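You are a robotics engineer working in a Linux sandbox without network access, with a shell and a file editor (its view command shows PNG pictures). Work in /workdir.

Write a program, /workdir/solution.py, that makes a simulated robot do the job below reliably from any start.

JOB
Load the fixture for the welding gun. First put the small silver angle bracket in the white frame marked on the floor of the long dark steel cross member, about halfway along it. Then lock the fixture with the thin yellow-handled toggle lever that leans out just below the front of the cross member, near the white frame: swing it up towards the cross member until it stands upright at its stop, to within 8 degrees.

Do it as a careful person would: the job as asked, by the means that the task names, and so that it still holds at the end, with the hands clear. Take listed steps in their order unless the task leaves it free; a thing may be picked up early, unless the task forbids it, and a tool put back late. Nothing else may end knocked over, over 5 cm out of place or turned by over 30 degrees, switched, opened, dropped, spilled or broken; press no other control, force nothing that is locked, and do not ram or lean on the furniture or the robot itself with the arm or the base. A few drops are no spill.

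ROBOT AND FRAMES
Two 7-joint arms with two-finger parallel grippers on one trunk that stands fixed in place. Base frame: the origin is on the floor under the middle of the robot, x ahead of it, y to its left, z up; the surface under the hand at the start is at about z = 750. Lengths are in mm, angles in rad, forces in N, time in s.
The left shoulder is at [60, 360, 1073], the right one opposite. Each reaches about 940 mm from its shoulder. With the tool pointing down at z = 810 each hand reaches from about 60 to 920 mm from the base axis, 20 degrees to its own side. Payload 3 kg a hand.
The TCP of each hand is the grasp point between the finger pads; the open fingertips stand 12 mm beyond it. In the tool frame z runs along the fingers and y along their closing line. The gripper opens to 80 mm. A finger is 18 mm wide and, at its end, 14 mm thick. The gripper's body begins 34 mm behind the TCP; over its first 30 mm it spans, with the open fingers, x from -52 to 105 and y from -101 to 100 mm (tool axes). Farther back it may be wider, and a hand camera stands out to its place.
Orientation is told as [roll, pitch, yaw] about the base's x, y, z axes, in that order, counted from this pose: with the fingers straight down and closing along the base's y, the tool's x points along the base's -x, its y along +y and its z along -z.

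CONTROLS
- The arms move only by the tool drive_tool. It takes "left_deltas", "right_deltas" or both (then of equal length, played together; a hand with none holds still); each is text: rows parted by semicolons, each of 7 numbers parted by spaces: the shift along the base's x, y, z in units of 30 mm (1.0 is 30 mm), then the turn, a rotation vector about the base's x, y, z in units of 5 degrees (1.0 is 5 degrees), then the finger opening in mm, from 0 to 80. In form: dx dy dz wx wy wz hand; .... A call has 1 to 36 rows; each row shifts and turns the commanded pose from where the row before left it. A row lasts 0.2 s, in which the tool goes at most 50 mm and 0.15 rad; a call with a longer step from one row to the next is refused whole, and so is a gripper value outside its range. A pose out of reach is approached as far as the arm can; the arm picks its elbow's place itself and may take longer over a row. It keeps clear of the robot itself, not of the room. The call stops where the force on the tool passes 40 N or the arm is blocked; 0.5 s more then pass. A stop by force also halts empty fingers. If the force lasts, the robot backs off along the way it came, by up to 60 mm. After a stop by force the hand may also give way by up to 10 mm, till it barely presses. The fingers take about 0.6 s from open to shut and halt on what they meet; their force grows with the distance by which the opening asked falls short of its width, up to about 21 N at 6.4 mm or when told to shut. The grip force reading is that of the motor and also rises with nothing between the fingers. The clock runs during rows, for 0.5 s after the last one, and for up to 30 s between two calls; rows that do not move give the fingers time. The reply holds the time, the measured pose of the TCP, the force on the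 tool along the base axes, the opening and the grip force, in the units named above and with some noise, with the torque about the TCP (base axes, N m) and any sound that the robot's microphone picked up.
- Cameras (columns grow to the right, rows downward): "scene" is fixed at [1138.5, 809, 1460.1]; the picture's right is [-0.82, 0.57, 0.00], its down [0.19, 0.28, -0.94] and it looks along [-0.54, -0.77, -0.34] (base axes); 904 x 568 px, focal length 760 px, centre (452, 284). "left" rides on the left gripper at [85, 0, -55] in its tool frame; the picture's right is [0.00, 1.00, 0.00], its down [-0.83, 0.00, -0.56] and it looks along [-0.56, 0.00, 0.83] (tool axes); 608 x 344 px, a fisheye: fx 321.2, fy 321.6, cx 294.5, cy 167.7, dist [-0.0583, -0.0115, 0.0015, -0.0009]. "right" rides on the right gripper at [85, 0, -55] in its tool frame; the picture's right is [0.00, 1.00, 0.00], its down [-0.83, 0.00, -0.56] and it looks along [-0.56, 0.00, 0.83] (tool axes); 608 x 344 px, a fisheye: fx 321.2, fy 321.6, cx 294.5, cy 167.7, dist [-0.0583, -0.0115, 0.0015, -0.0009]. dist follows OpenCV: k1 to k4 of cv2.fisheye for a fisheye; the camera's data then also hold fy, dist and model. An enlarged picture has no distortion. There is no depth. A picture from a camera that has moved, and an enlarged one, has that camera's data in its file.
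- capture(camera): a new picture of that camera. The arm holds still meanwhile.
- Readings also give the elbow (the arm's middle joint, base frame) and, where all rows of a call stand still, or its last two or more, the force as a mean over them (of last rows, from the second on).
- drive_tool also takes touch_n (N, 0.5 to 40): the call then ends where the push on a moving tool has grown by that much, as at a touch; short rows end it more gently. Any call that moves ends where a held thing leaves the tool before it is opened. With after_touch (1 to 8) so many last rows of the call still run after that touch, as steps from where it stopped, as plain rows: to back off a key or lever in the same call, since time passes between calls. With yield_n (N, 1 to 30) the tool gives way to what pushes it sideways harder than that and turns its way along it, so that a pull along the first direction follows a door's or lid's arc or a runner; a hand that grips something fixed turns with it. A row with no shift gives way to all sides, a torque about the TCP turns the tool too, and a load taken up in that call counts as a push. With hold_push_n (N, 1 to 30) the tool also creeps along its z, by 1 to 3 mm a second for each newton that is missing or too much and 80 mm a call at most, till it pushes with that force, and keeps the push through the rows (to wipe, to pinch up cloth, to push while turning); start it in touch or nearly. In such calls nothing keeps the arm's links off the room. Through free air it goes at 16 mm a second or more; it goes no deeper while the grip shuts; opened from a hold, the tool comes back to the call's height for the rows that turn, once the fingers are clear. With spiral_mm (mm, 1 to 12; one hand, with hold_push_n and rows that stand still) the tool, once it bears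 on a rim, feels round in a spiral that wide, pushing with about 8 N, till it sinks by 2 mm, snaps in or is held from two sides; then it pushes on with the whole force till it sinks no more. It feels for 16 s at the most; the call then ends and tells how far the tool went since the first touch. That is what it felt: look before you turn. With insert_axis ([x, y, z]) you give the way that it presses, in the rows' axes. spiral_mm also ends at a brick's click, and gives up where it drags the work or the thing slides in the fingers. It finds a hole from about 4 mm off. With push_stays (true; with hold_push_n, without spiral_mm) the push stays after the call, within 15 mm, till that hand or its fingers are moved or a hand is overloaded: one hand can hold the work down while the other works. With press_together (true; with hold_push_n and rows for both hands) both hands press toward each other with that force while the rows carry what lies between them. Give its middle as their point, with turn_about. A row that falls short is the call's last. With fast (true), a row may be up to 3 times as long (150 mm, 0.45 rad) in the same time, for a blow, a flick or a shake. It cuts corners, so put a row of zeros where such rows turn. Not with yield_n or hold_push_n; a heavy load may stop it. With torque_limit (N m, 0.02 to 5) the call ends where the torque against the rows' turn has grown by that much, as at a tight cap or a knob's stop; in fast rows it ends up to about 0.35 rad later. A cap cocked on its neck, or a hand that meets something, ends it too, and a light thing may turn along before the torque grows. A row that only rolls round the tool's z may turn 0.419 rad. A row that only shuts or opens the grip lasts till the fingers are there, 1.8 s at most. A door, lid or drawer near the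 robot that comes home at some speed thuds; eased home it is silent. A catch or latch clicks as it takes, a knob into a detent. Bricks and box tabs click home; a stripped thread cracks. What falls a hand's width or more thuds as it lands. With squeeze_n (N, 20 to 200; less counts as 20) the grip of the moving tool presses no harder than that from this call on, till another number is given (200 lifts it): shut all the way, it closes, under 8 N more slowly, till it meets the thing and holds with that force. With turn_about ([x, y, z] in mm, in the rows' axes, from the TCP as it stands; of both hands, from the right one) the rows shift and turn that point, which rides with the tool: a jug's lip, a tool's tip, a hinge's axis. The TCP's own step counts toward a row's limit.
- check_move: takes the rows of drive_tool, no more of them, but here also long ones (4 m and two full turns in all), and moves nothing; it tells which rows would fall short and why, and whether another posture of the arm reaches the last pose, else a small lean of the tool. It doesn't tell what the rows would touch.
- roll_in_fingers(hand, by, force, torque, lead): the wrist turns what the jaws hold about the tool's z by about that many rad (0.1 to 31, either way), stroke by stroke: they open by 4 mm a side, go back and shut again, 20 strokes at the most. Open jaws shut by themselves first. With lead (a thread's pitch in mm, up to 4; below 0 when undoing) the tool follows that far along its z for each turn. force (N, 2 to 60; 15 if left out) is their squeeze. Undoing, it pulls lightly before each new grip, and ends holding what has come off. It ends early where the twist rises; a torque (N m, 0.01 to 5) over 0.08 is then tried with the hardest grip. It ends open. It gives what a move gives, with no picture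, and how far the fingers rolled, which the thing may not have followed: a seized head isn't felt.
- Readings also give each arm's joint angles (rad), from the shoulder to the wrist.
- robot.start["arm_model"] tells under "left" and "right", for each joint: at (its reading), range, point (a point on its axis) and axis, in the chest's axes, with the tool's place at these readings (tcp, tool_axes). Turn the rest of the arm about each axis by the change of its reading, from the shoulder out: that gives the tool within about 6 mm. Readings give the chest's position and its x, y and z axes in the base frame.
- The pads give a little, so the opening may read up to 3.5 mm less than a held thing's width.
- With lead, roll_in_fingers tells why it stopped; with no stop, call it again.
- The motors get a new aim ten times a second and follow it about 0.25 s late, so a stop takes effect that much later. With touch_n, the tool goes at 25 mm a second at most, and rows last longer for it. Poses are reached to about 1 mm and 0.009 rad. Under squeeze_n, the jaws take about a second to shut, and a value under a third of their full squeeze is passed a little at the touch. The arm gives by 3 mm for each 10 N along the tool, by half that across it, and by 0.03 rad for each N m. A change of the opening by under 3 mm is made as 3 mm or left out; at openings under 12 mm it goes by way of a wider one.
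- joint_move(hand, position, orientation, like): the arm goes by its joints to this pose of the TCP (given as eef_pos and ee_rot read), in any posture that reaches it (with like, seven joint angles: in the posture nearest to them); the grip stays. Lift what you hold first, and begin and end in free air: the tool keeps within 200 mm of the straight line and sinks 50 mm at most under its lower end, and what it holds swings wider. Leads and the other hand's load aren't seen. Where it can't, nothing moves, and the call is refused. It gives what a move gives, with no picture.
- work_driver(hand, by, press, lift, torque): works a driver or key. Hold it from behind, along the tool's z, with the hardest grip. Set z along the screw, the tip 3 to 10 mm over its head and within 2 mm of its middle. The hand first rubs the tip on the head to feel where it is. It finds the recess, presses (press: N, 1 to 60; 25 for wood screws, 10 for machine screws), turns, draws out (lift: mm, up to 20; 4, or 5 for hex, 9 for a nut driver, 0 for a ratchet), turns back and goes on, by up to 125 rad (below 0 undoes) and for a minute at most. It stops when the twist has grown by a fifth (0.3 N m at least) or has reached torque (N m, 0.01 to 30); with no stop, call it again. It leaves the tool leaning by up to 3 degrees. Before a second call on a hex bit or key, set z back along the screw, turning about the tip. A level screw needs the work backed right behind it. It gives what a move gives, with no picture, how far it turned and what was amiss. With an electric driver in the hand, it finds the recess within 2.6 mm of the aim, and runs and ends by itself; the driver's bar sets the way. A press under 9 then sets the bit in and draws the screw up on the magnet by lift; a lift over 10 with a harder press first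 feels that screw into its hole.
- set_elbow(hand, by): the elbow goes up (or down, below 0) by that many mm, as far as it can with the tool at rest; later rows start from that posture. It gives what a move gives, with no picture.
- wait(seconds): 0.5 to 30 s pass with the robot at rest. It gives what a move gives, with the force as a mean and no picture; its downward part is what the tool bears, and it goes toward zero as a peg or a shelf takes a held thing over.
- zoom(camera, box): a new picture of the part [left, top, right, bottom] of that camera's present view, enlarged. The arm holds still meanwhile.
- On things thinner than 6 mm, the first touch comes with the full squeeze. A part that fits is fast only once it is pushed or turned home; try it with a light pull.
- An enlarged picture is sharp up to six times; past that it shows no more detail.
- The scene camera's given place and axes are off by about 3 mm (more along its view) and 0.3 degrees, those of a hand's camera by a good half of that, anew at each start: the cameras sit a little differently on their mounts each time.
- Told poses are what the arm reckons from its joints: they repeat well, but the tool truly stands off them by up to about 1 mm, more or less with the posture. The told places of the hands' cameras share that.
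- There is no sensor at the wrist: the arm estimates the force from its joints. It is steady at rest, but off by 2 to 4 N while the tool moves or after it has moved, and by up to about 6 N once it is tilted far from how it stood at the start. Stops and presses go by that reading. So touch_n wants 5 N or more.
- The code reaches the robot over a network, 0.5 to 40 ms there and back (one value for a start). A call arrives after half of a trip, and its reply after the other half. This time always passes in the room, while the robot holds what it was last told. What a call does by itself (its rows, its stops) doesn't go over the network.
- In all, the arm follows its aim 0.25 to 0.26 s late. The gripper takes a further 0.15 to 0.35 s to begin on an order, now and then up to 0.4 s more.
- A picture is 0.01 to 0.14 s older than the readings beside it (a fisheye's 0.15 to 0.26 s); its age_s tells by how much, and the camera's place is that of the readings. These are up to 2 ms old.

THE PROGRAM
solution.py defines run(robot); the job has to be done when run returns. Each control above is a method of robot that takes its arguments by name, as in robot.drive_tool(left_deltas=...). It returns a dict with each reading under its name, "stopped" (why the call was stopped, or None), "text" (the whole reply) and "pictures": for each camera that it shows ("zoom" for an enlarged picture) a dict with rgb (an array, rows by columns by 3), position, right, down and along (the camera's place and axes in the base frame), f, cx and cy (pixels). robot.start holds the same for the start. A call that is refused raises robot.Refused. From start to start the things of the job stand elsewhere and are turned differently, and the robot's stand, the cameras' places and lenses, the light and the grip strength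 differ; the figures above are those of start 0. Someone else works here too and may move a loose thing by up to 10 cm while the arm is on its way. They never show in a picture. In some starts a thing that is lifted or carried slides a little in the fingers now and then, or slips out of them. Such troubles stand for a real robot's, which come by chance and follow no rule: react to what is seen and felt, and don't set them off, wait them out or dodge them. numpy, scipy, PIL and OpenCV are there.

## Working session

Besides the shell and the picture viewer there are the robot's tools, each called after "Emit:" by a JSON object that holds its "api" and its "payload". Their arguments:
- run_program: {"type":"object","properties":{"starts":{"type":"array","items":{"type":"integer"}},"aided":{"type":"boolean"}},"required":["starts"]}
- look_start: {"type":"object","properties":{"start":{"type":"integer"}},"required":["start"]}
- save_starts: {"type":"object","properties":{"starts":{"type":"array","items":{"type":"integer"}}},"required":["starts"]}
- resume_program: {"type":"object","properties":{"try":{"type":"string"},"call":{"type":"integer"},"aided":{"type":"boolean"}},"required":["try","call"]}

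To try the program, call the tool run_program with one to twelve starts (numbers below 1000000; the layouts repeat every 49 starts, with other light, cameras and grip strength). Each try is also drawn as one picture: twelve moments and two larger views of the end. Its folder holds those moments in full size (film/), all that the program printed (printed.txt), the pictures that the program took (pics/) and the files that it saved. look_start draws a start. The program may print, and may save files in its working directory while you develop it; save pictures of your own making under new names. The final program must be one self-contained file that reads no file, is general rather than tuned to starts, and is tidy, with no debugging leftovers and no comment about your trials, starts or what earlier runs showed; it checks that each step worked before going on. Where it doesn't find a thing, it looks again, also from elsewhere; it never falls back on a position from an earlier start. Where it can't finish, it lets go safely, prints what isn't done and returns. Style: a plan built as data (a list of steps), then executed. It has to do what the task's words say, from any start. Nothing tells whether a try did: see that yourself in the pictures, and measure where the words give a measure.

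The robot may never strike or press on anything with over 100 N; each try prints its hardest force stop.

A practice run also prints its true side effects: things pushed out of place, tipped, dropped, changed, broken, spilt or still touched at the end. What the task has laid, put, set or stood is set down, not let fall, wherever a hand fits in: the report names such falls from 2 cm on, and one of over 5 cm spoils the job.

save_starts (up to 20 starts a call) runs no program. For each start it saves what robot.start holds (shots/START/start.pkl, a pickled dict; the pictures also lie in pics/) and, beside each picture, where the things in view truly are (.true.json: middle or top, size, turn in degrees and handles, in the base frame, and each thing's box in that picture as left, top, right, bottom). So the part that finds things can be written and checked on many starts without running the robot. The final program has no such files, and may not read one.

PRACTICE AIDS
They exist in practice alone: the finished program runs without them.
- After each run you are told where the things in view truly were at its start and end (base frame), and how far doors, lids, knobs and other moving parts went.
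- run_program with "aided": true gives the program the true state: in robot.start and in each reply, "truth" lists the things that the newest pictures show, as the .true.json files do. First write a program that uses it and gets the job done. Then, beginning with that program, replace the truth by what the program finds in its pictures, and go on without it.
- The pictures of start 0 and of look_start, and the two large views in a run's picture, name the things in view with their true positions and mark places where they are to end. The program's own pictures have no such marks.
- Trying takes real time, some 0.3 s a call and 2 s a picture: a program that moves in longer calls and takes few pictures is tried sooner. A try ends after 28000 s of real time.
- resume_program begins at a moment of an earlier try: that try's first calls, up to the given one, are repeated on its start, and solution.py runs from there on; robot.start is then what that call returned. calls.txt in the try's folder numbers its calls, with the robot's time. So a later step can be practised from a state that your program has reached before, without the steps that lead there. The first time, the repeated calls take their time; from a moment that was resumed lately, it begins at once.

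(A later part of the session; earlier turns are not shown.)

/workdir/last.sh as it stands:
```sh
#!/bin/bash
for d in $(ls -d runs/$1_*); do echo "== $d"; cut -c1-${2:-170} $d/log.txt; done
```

Emit:
{"api": "run_program", "payload": {"starts": [17,36,26,1,4,5,6,9,10,11,12,13], "aided": true}}

```text
start 17: the program ran to its end; ended at 37 s after 39 calls; force stops 0; side effects: none; picture: runs/011_start17/film.png
truly, at the start (base frame, mm): reinforcing bracket middle [320.0, 292.0, 775.0], turned -90.0 degrees; white frame in the cross member top [970.0, 320.0, 1043.0], turned -90.0 degrees; yellow toggle lever middle [779.0, 216.0, 992.0], turned to 60.0 degrees (shut 0.0, open 60.0)
truly, at the end (base frame, mm): reinforcing bracket middle [320.0, 292.0, 775.0], turned -90.0 degrees; white frame in the cross member top [970.0, 320.0, 1043.0], turned -90.0 degrees; yellow toggle lever middle [779.0, 216.0, 992.0], turned to 60.0 degrees (shut 0.0, open 60.0); marker pen middle [468.0, 60.0, 759.0], turned -95.0 degrees; worn electrode cap middle [530.0, 165.0, 761.0], turned -90.0 degrees; worn electrode cap middle [530.0, 75.0, 761.0], turned -90.0 degrees; worn electrode cap middle [550.0, 120.0, 761.0], turned -90.0 degrees; blue bracket tray middle [320.0, 292.0, 759.0], turned -90.0 degrees
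truly, parts that move: yellow toggle lever turns from 0 (shut) to 60 (open) degrees: 60 at the start, 60 to 60 on the way, 60 at the end; inner left clamp arm turns from -3 (shut) to 100 (open) degrees: -0.4 at the start, -0.4 to -0.4 on the way, -0.4 at the end; upper electrode arm turns from -11 (shut) to 4 (open) degrees: 0 at the start, 0 to 0 on the way, 0 at the end; inner right clamp arm turns from -3 (shut) to 100 (open) degrees: -0.4 at the start, -0.4 to -0.4 on the way, -0.4 at the end; outer left clamp arm turns from -3 (shut) to 100 (open) degrees: -0.4 at the start, -0.4 to -0.4 on the way, -0.4 at the end

start 36: the program ran to its end; ended at 33 s after 36 calls; force stops 0; side effects: none; picture: runs/011_start36/film.png
truly, at the start (base frame, mm): reinforcing bracket middle [320.0, 269.0, 775.0], turned -90.0 degrees; white frame in the cross member top [970.0, 420.0, 1043.0], turned -90.0 degrees; yellow toggle lever middle [779.0, 316.0, 992.0], turned to 60.0 degrees (shut 0.0, open 60.0)
truly, at the end (base frame, mm): reinforcing bracket middle [968.0, 418.0, 1065.0], turned -90.0 degrees; white frame in the cross member top [970.0, 420.0, 1043.0], turned -90.0 degrees; yellow toggle lever middle [779.0, 316.0, 992.0], turned to 60.0 degrees (shut 0.0, open 60.0); steel cross member middle [970.0, 400.0, 1070.0], turned -90.0 degrees; upper electrode arm middle [1237.0, 382.0, 1172.0], turned to 0.0 degrees (shut -11.0, open 4.0); inner left clamp arm middle [1043.0, 707.0, 1121.0], turned to -0.4 degrees (shut -3.0, open 100.0); inner right clamp arm middle [1042.0, 98.0, 1120.0], turned to -0.4 degrees (shut -3.0, open 100.0); outer left clamp arm middle [1034.0, 860.0, 1113.0], turned to -0.4 degrees (shut -3.0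, open 100.0)
truly, parts that move: yellow toggle lever turns from 0 (shut) to 60 (open) degrees: 60 at the start, 60 to 60 on the way, 60 at the end; clamp switch turns from 0 (shut) to 60 (open) degrees: 0 at the start, 0 to 0 on the way, 0 at the end; inner left clamp arm turns from -3 (shut) to 100 (open) degrees: -0.4 at the start, -0.4 to -0.4 on the way, -0.4 at the end; upper electrode arm turns from -11 (shut) to 4 (open) degrees: 0 at the start, 0 to 0 on the way, 0 at the end; inner right clamp arm turns from -3 (shut) to 100 (open) degrees: -0.4 at the start, -0.4 to -0.4 on the way, -0.4 at the end; outer left clamp arm turns from -3 (shut) to 100 (open) degrees: -0.4 at the start, -0.4 to -0.4 on the way, -0.4 at the end

start 26: the program ran to its end; ended at 37 s after 39 calls; force stops 0; side effects: none; picture: runs/011_start26/film.png
truly, at the start (base frame, mm): reinforcing bracket middle [320.0, 299.0, 775.0], turned -90.0 degrees; white frame in the cross member top [970.0, 320.0, 1043.0], turned -90.0 degrees; yellow toggle lever middle [779.0, 216.0, 992.0], turned to 60.0 degrees (shut 0.0, open 60.0)
truly, at the end (base frame, mm): reinforcing bracket middle [320.0, 299.0, 775.0], turned -90.0 degrees; white frame in the cross member top [970.0, 320.0, 1043.0], turned -90.0 degrees; yellow toggle lever middle [779.0, 216.0, 992.0], turned to 60.0 degrees (shut 0.0, open 60.0); marker pen middle [468.0, 60.0, 759.0], turned -95.0 degrees; worn electrode cap middle [530.0, 165.0, 761.0], turned -90.0 degrees; worn electrode cap middle [530.0, 75.0, 761.0], turned -90.0 degrees; worn electrode cap middle [550.0, 120.0, 761.0], turned -90.0 degrees; blue bracket tray middle [320.0, 299.0, 759.0], turned -90.0 degrees
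truly, parts that move: yellow toggle lever turns from 0 (shut) to 60 (open) degrees: 60 at the start, 60 to 60 on the way, 60 at the end; green weld button slides from 0 (shut) to 4 (open) mm: -0 at the start, -0 to -0 on the way, -0 at the end; white jaw button slides from 0 (shut) to 4 (open) mm: -0 at the start, -0 to -0 on the way, -0 at the end; inner left clamp arm turns from -3 (shut) to 100 (open) degrees: -0.4 at the start, -0.4 to -0.4 on the way, -0.4 at the end; upper electrode arm turns from -11 (shut) to 4 (open) degrees: 0 at the start, 0 to 0 on the way, 0 at the end; inner right clamp arm turns from -3 (shut) to 100 (open) degrees: -0.4 at the start, -0.4 to -0.4 on the way, -0.4 at the end; outer left clamp arm turns from -3 (shut) to 100 (open) degrees: -0.4 at the start, -0.4 to -0.4 on the way, -0.4 at the end

start 1: the program ran to its end; ended at 31 s after 36 calls; force stops 0; side effects: none; picture: runs/011_start1/film.png
truly, at the start (base frame, mm): reinforcing bracket middle [320.0, 245.0, 775.0], turned -90.0 degrees; white frame in the cross member top [970.0, 320.0, 1043.0], turned -90.0 degrees; yellow toggle lever middle [779.0, 216.0, 992.0], turned to 60.0 degrees (shut 0.0, open 60.0)
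truly, at the end (base frame, mm): reinforcing bracket middle [969.0, 320.0, 1065.0], turned -90.0 degrees; white frame in the cross member top [970.0, 320.0, 1043.0], turned -90.0 degrees; yellow toggle lever middle [779.0, 216.0, 992.0], turned to 60.0 degrees (shut 0.0, open 60.0); steel cross member middle [970.0, 300.0, 1070.0], turned -90.0 degrees; white jaw button middle [1107.0, 379.0, 1295.0], slid to -0.0 (shut 0.0, open 4.0); upper electrode arm middle [1237.0, 282.0, 1172.0], turned to 0.0 degrees (shut -11.0, open 4.0); inner left clamp arm middle [1043.0, 607.0, 1121.0], turned to -0.4 degrees (shut -3.0, open 100.0); inner right clamp arm middle [1042.0, -2.0, 1120.0], turned to -0.4 degrees (shut -3.0, open 100.0); outer left clamp arm middle [1034.0, 760.0, 1113.0], turned to -0.4 degrees (shut -3.0, open 100.0)
truly, parts that move: yellow toggle lever turns from 0 (shut) to 60 (open) degrees: 60 at the start, 60 to 60 on the way, 60 at the end; white jaw button slides from 0 (shut) to 4 (open) mm: -0 at the start, -0 to -0 on the way, -0 at the end; inner left clamp arm turns from -3 (shut) to 100 (open) degrees: -0.4 at the start, -0.4 to -0.4 on the way, -0.4 at the end; upper electrode arm turns from -11 (shut) to 4 (open) degrees: 0 at the start, 0 to 0 on the way, 0 at the end; inner right clamp arm turns from -3 (shut) to 100 (open) degrees: -0.4 at the start, -0.4 to -0.4 on the way, -0.4 at the end; outer left clamp arm turns from -3 (shut) to 100 (open) degrees: -0.4 at the start, -0.4 to -0.4 on the way, -0.4 at the end

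start 4: the program ran to its end; ended at 34 s after 39 calls; force stops 0; side effects: none; picture: runs/011_start4/film.png
truly, at the start (base frame, mm): reinforcing bracket middle [320.0, 193.0, 775.0], turned -90.0 degrees; white frame in the cross member top [970.0, 270.0, 1043.0], turned -90.0 degrees; yellow toggle lever middle [779.0, 166.0, 992.0], turned to 60.0 degrees (shut 0.0, open 60.0)
truly, at the end (base frame, mm): reinforcing bracket middle [335.0, 190.0, 775.0], turned -105.0 degrees; white frame in the cross member top [970.0, 270.0, 1043.0], turned -90.0 degrees; yellow toggle lever middle [779.0, 166.0, 992.0], turned to 60.0 degrees (shut 0.0, open 60.0); blue bracket tray middle [320.0, 193.0, 759.0], turned -90.0 degrees; worn electrode cap middle [530.0, 115.0, 761.0], turned -90.0 degrees; marker pen middle [468.0, 10.0, 759.0], turned -95.0 degrees; worn electrode cap middle [550.0, 70.0, 761.0], turned -90.0 degrees; worn electrode cap middle [530.0, 25.0, 761.0], turned -90.0 degrees
truly, parts that move: yellow toggle lever turns from 0 (shut) to 60 (open) degrees: 60 at the start, 60 to 60 on the way, 60 at the end; green weld button slides from 0 (shut) to 4 (open) mm: -0 at the start, -0 to -0 on the way, -0 at the end; white jaw button slides from 0 (shut) to 4 (open) mm: -0 at the start, -0 to -0 on the way, -0 at the end; inner left clamp arm turns from -3 (shut) to 100 (open) degrees: -0.4 at the start, -0.4 to -0.4 on the way, -0.4 at the end; upper electrode arm turns from -11 (shut) to 4 (open) degrees: 0 at the start, 0 to 0 on the way, 0 at the end; inner right clamp arm turns from -3 (shut) to 100 (open) degrees: -0.4 at the start, -0.4 to -0.4 on the way, -0.4 at the end; outer left clamp arm turns from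 -3 (shut) to 100 (open) degrees: -0.4 at the start, -0.4 to -0.4 on the way, -0.4 at the end

start 5: the program ran to its end; ended at 35 s after 39 calls; force stops 0; side effects: bracket was dropped, not set down; reinforcing bracket was let fall 5 cm into its place; picture: runs/011_start5/film.png
truly, at the start (base frame, mm): reinforcing bracket middle [320.0, 27.0, 775.0], turned -90.0 degrees; white frame in the cross member top [970.0, 220.0, 1043.0], turned -90.0 degrees; yellow toggle lever middle [779.0, 116.0, 992.0], turned to 60.0 degrees (shut 0.0, open 60.0)
truly, at the end (base frame, mm): reinforcing bracket middle [467.0, 72.0, 775.0], turned 125.0 degrees; white frame in the cross member top [970.0, 220.0, 1043.0], turned -90.0 degrees; yellow toggle lever middle [779.0, 116.0, 992.0], turned to 60.0 degrees (shut 0.0, open 60.0); worn electrode cap middle [530.0, 65.0, 761.0], turned -90.0 degrees; blue bracket tray middle [320.0, 27.0, 759.0], turned -90.0 degrees; worn electrode cap middle [550.0, 20.0, 761.0], turned -90.0 degrees; marker pen middle [468.0, -40.0, 759.0], turned -95.0 degrees; worn electrode cap middle [530.0, -25.0, 761.0], turned -90.0 degrees
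truly, parts that move: yellow toggle lever turns from 0 (shut) to 60 (open) degrees: 60 at the start, 60 to 60 on the way, 60 at the end; green weld button slides from 0 (shut) to 4 (open) mm: -0 at the start, -0 to -0 on the way, -0 at the end; inner left clamp arm turns from -3 (shut) to 100 (open) degrees: -0.4 at the start, -0.4 to -0.4 on the way, -0.4 at the end; upper electrode arm turns from -11 (shut) to 4 (open) degrees: 0 at the start, 0 to 0 on the way, 0 at the end; inner right clamp arm turns from -3 (shut) to 100 (open) degrees: -0.4 at the start, -0.4 to -0.4 on the way, -0.4 at the end; outer left clamp arm turns from -3 (shut) to 100 (open) degrees: -0.4 at the start, -0.4 to -0.4 on the way, -0.4 at the end

start 6: the program ran to its end; ended at 36 s after 39 calls; force stops 0; side effects: none; picture: runs/011_start6/film.png
truly, at the start (base frame, mm): reinforcing bracket middle [320.0, -78.0, 775.0], turned -90.0 degrees; white frame in the cross member top [970.0, 220.0, 1043.0], turned -90.0 degrees; yellow toggle lever middle [779.0, 116.0, 992.0], turned to 60.0 degrees (shut 0.0, open 60.0)
truly, at the end (base frame, mm): reinforcing bracket middle [367.0, -162.0, 784.0], turned -38.0 degrees; white frame in the cross member top [970.0, 220.0, 1043.0], turned -90.0 degrees; yellow toggle lever middle [779.0, 116.0, 992.0], turned to 60.0 degrees (shut 0.0, open 60.0); worn electrode cap middle [530.0, 65.0, 761.0], turned -90.0 degrees; worn electrode cap middle [550.0, 20.0, 761.0], turned -90.0 degrees; marker pen middle [468.0, -40.0, 759.0], turned -95.0 degrees; worn electrode cap middle [530.0, -25.0, 761.0], turned -90.0 degrees; wire brush middle [475.0, 392.0, 770.0], turned -86.0 degrees
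truly, parts that move: yellow toggle lever turns from 0 (shut) to 60 (open) degrees: 60 at the start, 60 to 60 on the way, 60 at the end; clamp switch turns from 0 (shut) to 60 (open) degrees: 0 at the start, 0 to 0 on the way, 0 at the end; blue reset button slides from 0 (shut) to 4 (open) mm: -0 at the start, -0 to -0 on the way, -0 at the end; weld switch turns from 0 (shut) to 60 (open) degrees: 0 at the start, 0 to 0 on the way, 0 at the end; zero count button slides from 0 (shut) to 4 (open) mm: -0 at the start, -0 to -0 on the way, -0 at the end; inner left clamp arm turns from -3 (shut) to 100 (open) degrees: -0.4 at the start, -0.4 to -0.4 on the way, -0.4 at the end; upper electrode arm turns from -11 (shut) to 4 (open) degrees: 0 at the start, 0 to 0 on the way, 0 at the end; inner right clamp arm turns from -3 (shut) to 100 (open) degrees: -0.4 at the start, -0.4 to -0.4 on the way, -0.4 at the end

start 9: the program ran to its end; ended at 32 s after 36 calls; force stops 0; side effects: none; picture: runs/011_start9/film.png
truly, at the start (base frame, mm): reinforcing bracket middle [320.0, 24.0, 775.0], turned -90.0 degrees; white frame in the cross member top [970.0, 220.0, 1043.0], turned -90.0 degrees; yellow toggle lever middle [779.0, 116.0, 992.0], turned to 60.0 degrees (shut 0.0, open 60.0)
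truly, at the end (base frame, mm): reinforcing bracket middle [969.0, 220.0, 1065.0], turned -91.0 degrees; white frame in the cross member top [970.0, 220.0, 1043.0], turned -90.0 degrees; yellow toggle lever middle [779.0, 116.0, 992.0], turned to 60.0 degrees (shut 0.0, open 60.0); steel cross member middle [970.0, 200.0, 1070.0], turned -90.0 degrees; white jaw button middle [1107.0, 278.0, 1295.0], slid to -0.0 (shut 0.0, open 4.0); green weld button middle [1096.0, 301.0, 1295.0], slid to -0.0 (shut 0.0, open 4.0); upper electrode arm middle [1237.0, 181.0, 1172.0], turned to 0.0 degrees (shut -11.0, open 4.0); inner left clamp arm middle [1043.0, 506.0, 1121.0], turned to -0.4 degrees (shut -3.0, open 100.0); inner right clamp arm middle [1042.0, -103.0, 1120.0], turned to -0.4 degrees (shut -3.0, open 100.0); outer left clamp arm middle [1034.0, 660.0, 1113.0], turned to -0.4 degrees (shut -3.0, open 100.0)
truly, parts that move: yellow toggle lever turns from 0 (shut) to 60 (open) degrees: 60 at the start, 60 to 60 on the way, 60 at the end; green weld button slides from 0 (shut) to 4 (open) mm: -0 at the start, -0 to -0 on the way, -0 at the end; white jaw button slides from 0 (shut) to 4 (open) mm: -0 at the start, -0 to -0 on the way, -0 at the end; inner left clamp arm turns from -3 (shut) to 100 (open) degrees: -0.4 at the start, -0.4 to -0.4 on the way, -0.4 at the end; upper electrode arm turns from -11 (shut) to 4 (open) degrees: 0 at the start, 0 to 0 on the way, 0 at the end; inner right clamp arm turns from -3 (shut) to 100 (open) degrees: -0.4 at the start, -0.4 to -0.4 on the way, -0.4 at the end; outer left clamp arm turns from -3 (shut) to 100 (open) degrees: -0.4 at the start, -0.4 to -0.4 on the way, -0.4 at the end

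start 10: the program ran to its end; ended at 31 s after 36 calls; force stops 0; side effects: none; picture: runs/011_start10/film.png
truly, at the start (base frame, mm): reinforcing bracket middle [320.0, 193.0, 775.0], turned -90.0 degrees; white frame in the cross member top [970.0, 220.0, 1043.0], turned -90.0 degrees; yellow toggle lever middle [779.0, 116.0, 992.0], turned to 60.0 degrees (shut 0.0, open 60.0)
truly, at the end (base frame, mm): reinforcing bracket middle [969.0, 219.0, 1065.0], turned -90.0 degrees; white frame in the cross member top [970.0, 220.0, 1043.0], turned -90.0 degrees; yellow toggle lever middle [779.0, 116.0, 992.0], turned to 60.0 degrees (shut 0.0, open 60.0); steel cross member middle [970.0, 200.0, 1070.0], turned -90.0 degrees; green weld button middle [1096.0, 301.0, 1295.0], slid to -0.0 (shut 0.0, open 4.0); upper electrode arm middle [1237.0, 182.0, 1172.0], turned to 0.0 degrees (shut -11.0, open 4.0); inner left clamp arm middle [1043.0, 507.0, 1121.0], turned to -0.4 degrees (shut -3.0, open 100.0); inner right clamp arm middle [1042.0, -102.0, 1120.0], turned to -0.4 degrees (shut -3.0, open 100.0); outer left clamp arm middle [1034.0, 660.0, 1113.0], turned to -0.4 degrees (shut -3.0, open 100.0)
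truly, parts that move: yellow toggle lever turns from 0 (shut) to 60 (open) degrees: 60 at the start, 60 to 60 on the way, 60 at the end; green weld button slides from 0 (shut) to 4 (open) mm: -0 at the start, -0 to -0 on the way, -0 at the end; inner left clamp arm turns from -3 (shut) to 100 (open) degrees: -0.4 at the start, -0.4 to -0.4 on the way, -0.4 at the end; upper electrode arm turns from -11 (shut) to 4 (open) degrees: 0 at the start, 0 to 0 on the way, 0 at the end; inner right clamp arm turns from -3 (shut) to 100 (open) degrees: -0.4 at the start, -0.4 to -0.4 on the way, -0.4 at the end; outer left clamp arm turns from -3 (shut) to 100 (open) degrees: -0.4 at the start, -0.4 to -0.4 on the way, -0.4 at the end

start 11: the program ran to its end; ended at 30 s after 36 calls; force stops 0; side effects: none; picture: runs/011_start11/film.png
truly, at the start (base frame, mm): reinforcing bracket middle [379.0, 100.0, 775.0], turned -90.0 degrees; white frame in the cross member top [970.0, 220.0, 1043.0], turned -90.0 degrees; yellow toggle lever middle [779.0, 116.0, 992.0], turned to 60.0 degrees (shut 0.0, open 60.0)
truly, at the end (base frame, mm): reinforcing bracket middle [970.0, 219.0, 1065.0], turned -90.0 degrees; white frame in the cross member top [970.0, 220.0, 1043.0], turned -90.0 degrees; yellow toggle lever middle [779.0, 116.0, 992.0], turned to 60.0 degrees (shut 0.0, open 60.0); steel cross member middle [970.0, 200.0, 1070.0], turned -90.0 degrees; upper electrode arm middle [1237.0, 182.0, 1172.0], turned to 0.0 degrees (shut -11.0, open 4.0); inner left clamp arm middle [1043.0, 507.0, 1121.0], turned to -0.4 degrees (shut -3.0, open 100.0); inner right clamp arm middle [1042.0, -102.0, 1120.0], turned to -0.4 degrees (shut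 -3.0, open 100.0); outer left clamp arm middle [1034.0, 660.0, 1113.0], turned to -0.4 degrees (shut -3.0, open 100.0)
truly, parts that move: yellow toggle lever turns from 0 (shut) to 60 (open) degrees: 60 at the start, 60 to 60 on the way, 60 at the end; inner left clamp arm turns from -3 (shut) to 100 (open) degrees: -0.4 at the start, -0.4 to -0.4 on the way, -0.4 at the end; upper electrode arm turns from -11 (shut) to 4 (open) degrees: 0 at the start, 0 to 0 on the way, 0 at the end; inner right clamp arm turns from -3 (shut) to 100 (open) degrees: -0.4 at the start, -0.4 to -0.4 on the way, -0.4 at the end; outer left clamp arm turns from -3 (shut) to 100 (open) degrees: -0.4 at the start, -0.4 to -0.4 on the way, -0.4 at the end

start 12: the program ran to its end; ended at 32 s after 36 calls; force stops 0; side effects: none; picture: runs/011_start12/film.png
truly, at the start (base frame, mm): reinforcing bracket middle [320.0, -66.0, 775.0], turned -90.0 degrees; white frame in the cross member top [970.0, 220.0, 1043.0], turned -90.0 degrees; yellow toggle lever middle [779.0, 116.0, 992.0], turned to 60.0 degrees (shut 0.0, open 60.0)
truly, at the end (base frame, mm): reinforcing bracket middle [969.0, 220.0, 1065.0], turned -89.0 degrees; white frame in the cross member top [970.0, 220.0, 1043.0], turned -90.0 degrees; yellow toggle lever middle [779.0, 116.0, 992.0], turned to 60.0 degrees (shut 0.0, open 60.0); steel cross member middle [970.0, 200.0, 1070.0], turned -90.0 degrees; green weld button middle [1096.0, 301.0, 1295.0], slid to -0.0 (shut 0.0, open 4.0); upper electrode arm middle [1237.0, 182.0, 1172.0], turned to 0.0 degrees (shut -11.0, open 4.0); inner left clamp arm middle [1043.0, 507.0, 1121.0], turned to -0.4 degrees (shut -3.0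, open 100.0); inner right clamp arm middle [1042.0, -102.0, 1120.0], turned to -0.4 degrees (shut -3.0, open 100.0); outer left clamp arm middle [1034.0, 660.0, 1113.0], turned to -0.4 degrees (shut -3.0, open 100.0)
truly, parts that move: yellow toggle lever turns from 0 (shut) to 60 (open) degrees: 60 at the start, 60 to 60 on the way, 60 at the end; clamp switch turns from 0 (shut) to 60 (open) degrees: 0 at the start, 0 to 0 on the way, 0 at the end; blue reset button slides from 0 (shut) to 4 (open) mm: -0 at the start, -0 to -0 on the way, -0 at the end; weld switch turns from 0 (shut) to 60 (open) degrees: 0 at the start, 0 to 0 on the way, 0 at the end; zero count button slides from 0 (shut) to 4 (open) mm: -0 at the start, -0 to -0 on the way, -0 at the end; green weld button slides from 0 (shut) to 4 (open) mm: -0 at the start, -0 to -0 on the way, -0 at the end; inner left clamp arm turns from -3 (shut) to 100 (open) degrees: -0.4 at the start, -0.4 to -0.4 on the way, -0.4 at the end; upper electrode arm turns from -11 (shut) to 4 (open) degrees: 0 at the start, 0 to 0 on the way, 0 at the end

start 13: the program ran to its end; ended at 34 s after 36 calls; force stops 0; side effects: none; picture: runs/011_start13/film.png
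truly, at the start (base frame, mm): reinforcing bracket middle [320.0, 52.0, 775.0], turned -90.0 degrees; white frame in the cross member top [970.0, 220.0, 1043.0], turned -90.0 degrees; yellow toggle lever middle [779.0, 116.0, 992.0], turned to 60.0 degrees (shut 0.0, open 60.0)
truly, at the end (base frame, mm): reinforcing bracket middle [972.0, 218.0, 1065.0], turned -89.0 degrees; white frame in the cross member top [970.0, 220.0, 1043.0], turned -90.0 degrees; yellow toggle lever middle [779.0, 116.0, 992.0], turned to 60.0 degrees (shut 0.0, open 60.0); steel cross member middle [970.0, 200.0, 1070.0], turned -90.0 degrees; upper electrode arm middle [1237.0, 181.0, 1172.0], turned to 0.0 degrees (shut -11.0, open 4.0); inner left clamp arm middle [1043.0, 506.0, 1121.0], turned to -0.4 degrees (shut -3.0, open 100.0); inner right clamp arm middle [1042.0, -103.0, 1120.0], turned to -0.4 degrees (shut -3.0, open 100.0); outer left clamp arm middle [1034.0, 660.0, 1113.0], turned to -0.4 degrees (shut -3.0, open 100.0)
truly, parts that move: yellow toggle lever turns from 0 (shut) to 60 (open) degrees: 60 at the start, 60 to 60 on the way, 60 at the end; clamp switch turns from 0 (shut) to 60 (open) degrees: 0 at the start, 0 to 0 on the way, 0 at the end; blue reset button slides from 0 (shut) to 4 (open) mm: -0 at the start, -0 to -0 on the way, -0 at the end; inner left clamp arm turns from -3 (shut) to 100 (open) degrees: -0.4 at the start, -0.4 to -0.4 on the way, -0.4 at the end; upper electrode arm turns from -11 (shut) to 4 (open) degrees: 0 at the start, 0 to 0 on the way, 0 at the end; inner right clamp arm turns from -3 (shut) to 100 (open) degrees: -0.4 at the start, -0.4 to -0.4 on the way, -0.4 at the end; outer left clamp arm turns from -3 (shut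) to 100 (open) degrees: -0.4 at the start, -0.4 to -0.4 on the way, -0.4 at the end
```

```bash
cd /workdir; ./last.sh 011 | grep -E '^(==|shut|lift|mid1|over|down|placed|lost)' | sed -E 's/t [0-9.]+ tcp \[[^]]*\]//; s/\.0//g'
```

```text
== runs/011_start1
shut  o 49.3 ([320, 244, 775], -90, 0, [-24, 1, -1])  
lift  o 49.3 ([320, 245, 834], -90, 0, [-24, -0, -0])  
mid1  o 49.3 ([483, 131, 934], -91, 0, [-24, -1, -1])  
over  o 49.3 ([898, 321, 1155], -91, 4, [-25, -0, -1])  
down  o 49.6 ([968, 320, 1066], -90, 3, [-26, -1, -1])  
placed  o 72.5 ([969, 320, 1065], -90, 0, [-53, 0, 44])  
== runs/011_start10
shut  o 49.6 ([320, 193, 775], -90, 0, [-24, -0, -0])  
lift  o 49.6 ([320, 193, 834], -90, 0, [-24, -0, 0])  
mid1  o 49.6 ([483, 131, 934], -90, 0, [-24, -1, -1])  
over  o 49.6 ([898, 220, 1157], -90, 10, [-24, -0, -0])  
down  o 49.6 ([967, 219, 1068], -90, 9, [-25, 0, -1])  
placed  o 72.5 ([969, 219, 1065], -90, 0, [-57, 2, 45])  
== runs/011_start11
shut  o 49.6 ([379, 100, 775], -90, 0, [-24, -0, -1])  
lift  o 49.6 ([378, 101, 836], -90, 0, [-24, -0, -2])  
mid1  o 49.6 ([482, 130, 935], -90, 0, [-24, -0, -2])  
over  o 49.6 ([896, 221, 1159], -90, 9, [-24, 0, -2])  
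down  o 49.6 ([967, 220, 1069], -90, 9, [-25, -0, -1])  
placed  o 71.5 ([970, 219, 1065], -90, 0, [-57, 1, 45])  
== runs/011_start12
shut  o 49.5 ([320, -66, 775], -90, 0, [-25, 0, 0])  
lift  o 49.5 ([320, -66, 833], -90, 0, [-25, 1, 1])  
mid1  o 49.5 ([482, 130, 933], -90, 1, [-25, -0, 0])  
over  o 49.5 ([897, 220, 1158], -90, 10, [-25, -0, -0])  
down  o 49.5 ([967, 220, 1068], -90, 9, [-25, 0, -1])  
placed  o 72.3 ([969, 220, 1065], -89, 0, [-57, 0, 43])  
== runs/011_start13
shut  o 49.5 ([343, -5, 775], -89, 0, [-23, 1, 1])  
lift  o 49.5 ([343, -5, 834], -89, 0, [-24, 1, 1])  
mid1  o 49.5 ([484, 129, 933], -89, 0, [-23, 1, 1])  
over  o 49.5 ([898, 218, 1159], -89, 10, [-23, 2, 1])  
down  o 49.5 ([969, 218, 1068], -89, 9, [-24, 2, 1])  
placed  o 72.3 ([972, 218, 1065], -89, 0, [-56, 3, 46])  
== runs/011_start17
shut  o 0 ([320, 292, 775], -90, 0, [-106, -18, 75])  
lift  o 0 ([320, 292, 775], -90, 0, [-106, -18, 75])  
mid1  o 0 ([320, 292, 775], -90, 0, [-252, -161, -1])  
over  o 0 ([320, 292, 775], -90, 0, [-692, 28, -189])  
down  o 0 ([320, 292, 775], -90, 0, [-671, 26, -298])  
placed  o 71.9 ([320, 292, 775], -90, 0, [-699, 26, -255])  
lost  o 71.9 ([320, 292, 775], -90, 0, [-257, -162, 284])  
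== runs/011_start26
shut  o 0 ([320, 299, 775], -90, 0, [-109, -21, 77])  
lift  o 0 ([320, 299, 775], -90, 0, [-109, -21, 77])  
mid1  o 0 ([320, 299, 775], -90, 0, [-250, -168, -0])  
over  o 0 ([320, 299, 775], -90, 0, [-691, 21, -188])  
down  o 0 ([320, 299, 775], -90, 0, [-669, 19, -301])  
placed  o 71.9 ([320, 299, 775], -90, 0, [-699, 23, -251])  
lost  o 71.9 ([320, 299, 775], -90, 0, [-257, -168, 285])  
== runs/011_start36
shut  o 49.3 ([320, 269, 775], -90, 0, [-25, -0, -1])  
lift  o 49.3 ([318, 269, 831], -90, 0, [-25, 1, -1])  
mid1  o 49.3 ([481, 130, 934], -90, 0, [-25, 0, -2])  
over  o 49.3 ([898, 420, 1155], -90, 4, [-25, -0, -1])  
down  o 49.3 ([968, 420, 1066], -90, 4, [-25, -0, -0])  
placed  o 72.2 ([968, 418, 1065], -90, 0, [-55, 2, 44])  
== runs/011_start4
shut  o 49.7 ([320, 193, 775], -90, 0, [-25, 0, -1])  
lift  o 17.3 ([335, 190, 775], -105, 0, [-55, 3, 54]) stopped in row 2 (left hand): the held thing left the tool; the commanded p
mid1  o 0 ([335, 190, 775], -105, 0, [-241, -60, 10])  
over  o 0 ([335, 190, 775], -105, 0, [-676, 79, -191])  
down  o 0 ([335, 190, 775], -105, 0, [-654, 81, -302])  
placed  o 72 ([335, 190, 775], -105, 0, [-680, 81, -261])  
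lost  o 72 ([335, 190, 775], -105, 0, [-244, -61, 292])  
== runs/011_start5
shut  o 49.3 ([341, 80, 775], -76, 0, [-23, -1, -1])  
lift  o 49.3 ([340, 79, 836], -76, 0, [-23, -1, -2])  
mid1  o 0 ([467, 72, 775], 125, 90, [-89, 44, 110]) stopped in row 3 (left hand): the held thing left the tool; the commanded p
over  o 0 ([467, 72, 775], 125, 90, [-587, 146, -122])  
down  o 0 ([467, 72, 775], 125, 90, [-555, 147, -235])  
placed  o 72.2 ([467, 72, 775], 125, 90, [-587, 150, -189])  
lost  o 72.2 ([467, 72, 775], 125, 90, [-131, 59, 357])  
== runs/011_start6
shut  o 0 ([367, -162, 784], -38, 42, [6, 32, 17])  
lift  o 0 ([367, -162, 784], -38, 42, [-34, 32, 60])  
mid1  o 0 ([367, -162, 784], -38, 42, [-211, 292, 25])  
over  o 0 ([367, -162, 784], -38, 42, [-641, 378, -212])  
down  o 0 ([367, -162, 784], -38, 42, [-609, 377, -320])  
placed  o 72 ([367, -162, 784], -38, 42, [-638, 383, -278])  
lost  o 72 ([367, -162, 784], -38, 42, [-212, 291, 301])  
== runs/011_start9
shut  o 49.5 ([320, 23, 775], -90, 0, [-24, 0, -1])  
lift  o 49.5 ([320, 24, 834], -90, 0, [-25, 0, -1])  
mid1  o 49.5 ([482, 131, 934], -90, 0, [-25, -1, -1])  
over  o 49.5 ([897, 221, 1157], -90, 9, [-25, -1, -0])  
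down  o 49.5 ([967, 220, 1068], -90, 9, [-24, -0, -1])  
placed  o 71.5 ([969, 220, 1065], -91, 0, [-57, -0, 44])  
```

```bash
cd /workdir && ls && cat lib.py && cat e6.py && cat mk.sh last.sh sheet.py kin.py
```

```text
e1.py
e2.py
e3.py
e4.py
e5.py
e6.py
kin.py
last.sh
lib.py
mk.sh
pics
runs
sheet.py
shots
solution.py
start0
t1.py
t2.py
t3.py
t4.py
t5.py
tab.py
v
import numpy as np, cv2, pickle
from scipy.spatial.transform import Rotation as Rot
R0=np.diag([-1.,1.,-1.])
def rot_of(rpy): return Rot.from_euler('xyz',rpy).as_matrix()@R0
def rpy_of(R): return Rot.from_matrix(R@R0.T).as_euler('xyz')
def tool(tilt=0,head=0,spin=0):
    "tool z leans by tilt towards heading head; spin about own z (deg)"
    return (Rot.from_euler('z',head,degrees=True)*Rot.from_euler('y',-tilt,degrees=True)*Rot.from_euler('z',spin,degrees=True)).as_matrix()@R0
def project(c,P):
    d=np.atleast_2d(P).astype(float)-np.array(c['position'])
    x,y,z=d@np.array(c['right']),d@np.array(c['down']),d@np.array(c['along'])
    if c.get('model')=='fisheye':
        r=np.hypot(x,y)+1e-9; t=np.arctan2(r,z); k=c['dist']
        td=t*(1+k[0]*t**2+k[1]*t**4+k[2]*t**6+k[3]*t**8)
        return np.c_[c['cx']+c['f']*td*x/r,c['cy']+c['fy']*td*y/r]
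    return np.c_[c['cx']+c['f']*x/z,c['cy']+c.get('fy',c['f'])*y/z]
def rays(c,uv):
    uv=np.atleast_2d(uv).astype(float)
    a=(uv[:,0]-c['cx'])/c['f']; b=(uv[:,1]-c['cy'])/c.get('fy',c['f'])
    if c.get('model')=='fisheye':
        td=np.hypot(a,b)+1e-9; t=td.copy(); k=c['dist']
        for _ in range(12): t=td/(1+k[0]*t**2+k[1]*t**4+k[2]*t**6+k[3]*t**8)
        v=np.c_[np.sin(t)*a/td,np.sin(t)*b/td,np.cos(t)]
    else: v=np.c_[a,b,np.ones_like(a)]
    v=v@np.array([c['right'],c['down'],c['along']]); return v/np.linalg.norm(v,axis=1)[:,None]
def onz(c,uv,z):
    v=rays(c,uv); p=np.array(c['position']); return p+v*((z-p[2])/v[:,2])[:,None]
def tri(obs):
    A=np.zeros((3,3));b=np.zeros(3);L=[]
    for c,uv in obs:
        v=rays(c,uv)[0];M=np.eye(3)-np.outer(v,v);p=np.array(c['position']);A+=M;b+=M@p;L.append((M,p))
    X=np.linalg.solve(A,b); return X,[round(float(np.linalg.norm(M@(X-p))),1) for M,p in L]
class Drv:
    def __init__(s,robot): s.r=robot; s.last=robot.start; s.g={'left':80,'right':80}
    def pose(s,h): return np.array(s.last[h+'_eef_pos']),rot_of(s.last[h+'_ee_rot'])
    def rows(s,h,p,R,step=45,turn=0.14):
        p0,Ra=s.pose(h); p=p0 if p is None else np.array(p,float); R=Ra if R is None else R
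        w=Rot.from_matrix(R@Ra.T).as_rotvec(); d=p-p0
        n=int(max(1,np.ceil(np.linalg.norm(d)/step),np.ceil(np.linalg.norm(w)/turn)))
        return [list(d/n/30)+list(np.degrees(w)/n/5)+[s.g[h]]]*n
    def go(s,h,p=None,R=None,g=None,step=45,**kw):
        if g is not None: s.g[h]=g
        rows=s.rows(h,p,R,step)
        for i in range(0,len(rows),36):
            s.last=s.r.drive_tool(**{h+'_deltas':';'.join(' '.join('%.4f'%v for v in r) for r in rows[i:i+36])},**kw)
            if s.last['stopped']: break
        s.show(h); return s.last
    def show(s,h):
        l=s.last; print(h,'t',l['t'],l[h+'_eef_pos'],np.degrees(l[h+'_ee_rot']).round(1),'F',l[h+'_ft_force'],'o',l[h+'_opening'],'q',l[h+'_joint angles'],l['stopped'],list(l.get('pictures',{})))
    def jm(s,h,p,R,like=None):
        kw={} if like is None else {'like':[float(v) for v in like]}
        s.last=s.r.joint_move(hand=h,position=[float(v) for v in p],orientation=[float(v) for v in rpy_of(R)],**kw); s.show(h); return s.last
    def cap(s,c): return s.r.capture(camera=c)['pictures'][c]
    def zoomat(s,c,pic,P,w):
        u,v=project(pic,P)[0]; H,W=pic['rgb'].shape[:2]; h=w*H/W
        u=np.clip(u,w/2,W-w/2); v=np.clip(v,h/2,H-h/2)
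        return s.r.zoom(camera=c,box=[int(u-w/2),int(v-h/2),int(u+w/2),int(v+h/2)])['pictures']['zoom']
def wrist(p,th,dy):
    z=np.array([np.sin(th),0,-np.cos(th)]); c=np.array([p[0]-60,dy,p[1]-1073])-207*z
    a=c@z; r=np.sqrt(c@c-a*a); return np.hypot(a,r-88)
def solve(dy,h,s,t0max):
    for al in np.arange(0,45,0.5):
        a=np.radians(al); slide=0.6*(33-(33*np.cos(a)-12*np.sin(a)))
        G=np.array([948+slide+43*np.cos(a)-h*np.sin(a),1043+43*np.sin(a)+h*np.cos(a)])
        for t in np.arange(35,min(72,al+t0max+.1),0.5):
            th=np.radians(t); p=G-s*np.array([np.sin(th),-np.cos(th)])
            if (p[0]-900)*np.cos(th)+(p[1]-1076)*np.sin(th)-52.4>=2.5 and wrist(p,th,dy)<=717.5: return t-al,t,p
def run(robot):
    LOG=open('log.txt','w')
    def print(*a): LOG.write(' '.join(str(x) for x in a)+'\n'); LOG.flush()
    d=Drv(robot); d.show=lambda h:None; data=[]
    def T(n,r=None):
        l=[t for t in (r or d.last)['truth'] if t['name'].startswith(n)]
        return l[0] if l else None
    def snap(tag,P=None,w=220):
        r=robot.capture(camera=h); pic=r['pictures'][h]; z=d.zoomat(h,pic,P,w) if P is not None else None
        d.last={**d.last,'truth':r['truth']}
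        data.append(dict(tag=tag,pic=pic,zoom=z,truth=r['truth'],tcp=d.pose(h),opening=d.last[h+'_opening'],hand=h)); pickle.dump(data,open('data.pkl','wb')); log(tag)
    def log(tag):
        b=T('reinf'); p,R=d.pose(h)
        print(tag,'t',d.last['t'],'tcp',p.round(0),'o',d.last[h+'_opening'],b and (b['centre'],b['yaw'],b['tilt'],(R.T@(np.array(b['centre'])-p)).round(0).tolist()),d.last['stopped'] or '',d.last.get('sound') or '')
    F=np.array(T('white')['top']); L=np.array(T('yellow')['pivot'])
    h,o=('left','right') if F[1]>0 else ('right','left'); s=1 if h=='left' else -1
    log('start'); d.go(o,[380,-450*s,1330])
    d.go(h,[500,200*s,1300],tool(0,-90),g=76)
    d.go(h,[400,130*s,1150],tool(30,0,-179)); snap('survey')
    hh,ss=35,5
    t0,t1,pp=solve(abs(F[1]-360*s),hh,ss,45); print(t0,t1,pp)
    R=tool(t0,0,180)
    d.go(h,[500,130*s,950],R); log('stage')
    for back in (110,45,45):
        b=np.array(T('reinf')['centre']); Y=Rot.from_euler('z',T('reinf')['yaw']+90,degrees=True).as_matrix(); R=Y@tool(t0,0,180)
        G=b+Y@[21,0,hh-22]; p=G-ss*R[:,2]
        d.go(h,p+Y@[-0.15*back,0,back],R); snap('look',b)
    d.go(h,p,R); d.go(h,p,R); log('at');log(str(d.last[h+'_joint angles'])+str(d.last[h+'_elbow']))
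    d.go(h,g=0); d.go(h); log('shut')
    d.go(h,p+[0,0,60]); snap('lift',d.pose(h)[0]-[15,0,15],260)
    d.go(h,[500,130*s,950],tool(t0,0,180)); log('mid1'); log(str(d.last[h+'_joint angles']))
    d.go(h,[560,F[1]*.8,1180],tool(45,0,180)); log('mid2')
    R=tool(t1,0,180); p=np.array([pp[0],F[1],pp[1]])
    d.go(h,p+[-70,0,90],R); snap('over',F,300)
    d.go(h,p+[-3,0,15],R); d.go(h,p+[0,0,6],R); snap('hover',F,300)
    d.go(h,p,R,touch_n=6,step=2); log('down')
    d.go(h,g=72);d.go(h); log('open')
    d.go(h,p+[-15,0,50],R); snap('placed',F,300)
    if T('reinf') is None or T('reinf')['centre'][2]<1050:
        d.go(h,[600,130*s,1200],tool(30,0,180)); d.go(h,[400,130*s,1150],tool(30,0,180)); snap('lost'); return
    return
    d.go(h,[680,L[1],1130],tool(60,0,180)); snap('lever',L+[-30,0,30],200)
    R=tool(65,0,180)
    def tcp(ang,off):
        a=np.radians(ang); c=L+58*np.array([-np.sin(a),0,np.cos(a)])-off*np.array([np.cos(a),0,np.sin(a)])
        return c-10*R[:,2]-7*R[:,0]
    d.go(h,tcp(60,14)+[-45,0,50],R); snap('lever2',L+[-30,0,30],200)
    d.go(h,tcp(60,14)-30*R[:,2],R,g=0);d.go(h)
    d.go(h,tcp(60,14),R)
    for ang in range(50,-1,-25): d.go(h,tcp(ang,7),R,touch_n=15,step=4)
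    d.go(h,d.pose(h)[0]+[-70,0,50],g=76); snap('locked',L+[0,0,50],200); print(T('yellow')['now'])
#!/bin/sh
cat lib.py $1 > solution.py
#!/bin/bash
for d in $(ls -d runs/$1_*); do echo "== $d"; cut -c1-${2:-170} $d/log.txt; done
import sys,cv2,numpy as np
def sheet(files,out,cols=3,w=600):
    ims=[]
    for f in files:
        im=cv2.imread(f) if isinstance(f,str) else f
        im=cv2.resize(im,(w,int(im.shape[0]*w/im.shape[1])),interpolation=cv2.INTER_AREA if im.shape[1]>w else cv2.INTER_CUBIC)
        if isinstance(f,str): cv2.putText(im,f[-34:],(4,14),0,0.45,(0,255,255),1)
        ims.append(im)
    h=max(i.shape[0] for i in ims)
    ims=[np.pad(i,((0,h-i.shape[0]),(0,0),(0,0))) for i in ims]
    while len(ims)%cols: ims.append(np.zeros_like(ims[0]))
    cv2.imwrite(out,np.vstack([np.hstack(ims[i:i+cols]) for i in range(0,len(ims),cols)]))
if __name__=='__main__':
    sheet(sys.argv[4:],sys.argv[1],int(sys.argv[2]),int(sys.argv[3]))
from lib import *
from scipy.optimize import least_squares
S=pickle.load(open('shots/0/start.pkl','rb')); AM=S['arm_model']; CH=np.array([0,0,1073.])
def fk(h,q,pts=False):
    m=AM[h]; R=np.eye(3); t=np.zeros(3); PP=[]
    for i in range(7):
        a=np.array(m['axis'][i]); a/=np.linalg.norm(a); p=np.array(m['point'][i]); PP.append(R@p+t+CH)
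        Ri=Rot.from_rotvec(a*(q[i]-m['at'][i])).as_matrix(); t=t+R@(p-Ri@p); R=R@Ri
    o=(R@np.array(m['tcp'])+t+CH, R@np.array(m['tool_axes']).T)
    return o+(np.array(PP),) if pts else o
def ik(h,p,R,q0,w=0.5):
    lo,hi=np.array(AM[h]['range']).T; q0=np.clip(q0,lo+1e-3,hi-1e-3)
    def f(q):
        a,b=fk(h,q); return np.r_[a-p,300*Rot.from_matrix(b@R.T).as_rotvec(),w*(q-q0)]
    r=least_squares(f,q0,bounds=(lo,hi)); return r.x,np.linalg.norm(r.fun[:6])
if __name__=='__main__':
    for q4 in (0.105,0.3,0.467,0.6,0.8):
        q=np.array(AM['left']['at']); q[3]=q4; p,R,P=fk('left',q,1); print(q4,np.linalg.norm(P[4]-P[0]),R.T@(P[4]-p))
    for y in (170,220,320,420):
      for z in (1065,1080,1110):
        for spin in (0,180):
          out=[]
          for tilt in range(30,95,10):
            R=tool(tilt,0,spin); best=1e9
            tcp=np.array([990,y,z]); 
            for a in np.radians(np.arange(0,360,3)):
                best=min(best,np.linalg.norm(tcp-107*0*R[:,2]-100*R[:,2]-107*0+88*(np.cos(a)*R[:,0]+np.sin(a)*R[:,1])-107*R[:,2]-[60,360,1073]))
            out.append((tilt,round(best)))
        print(y,z,out)
```

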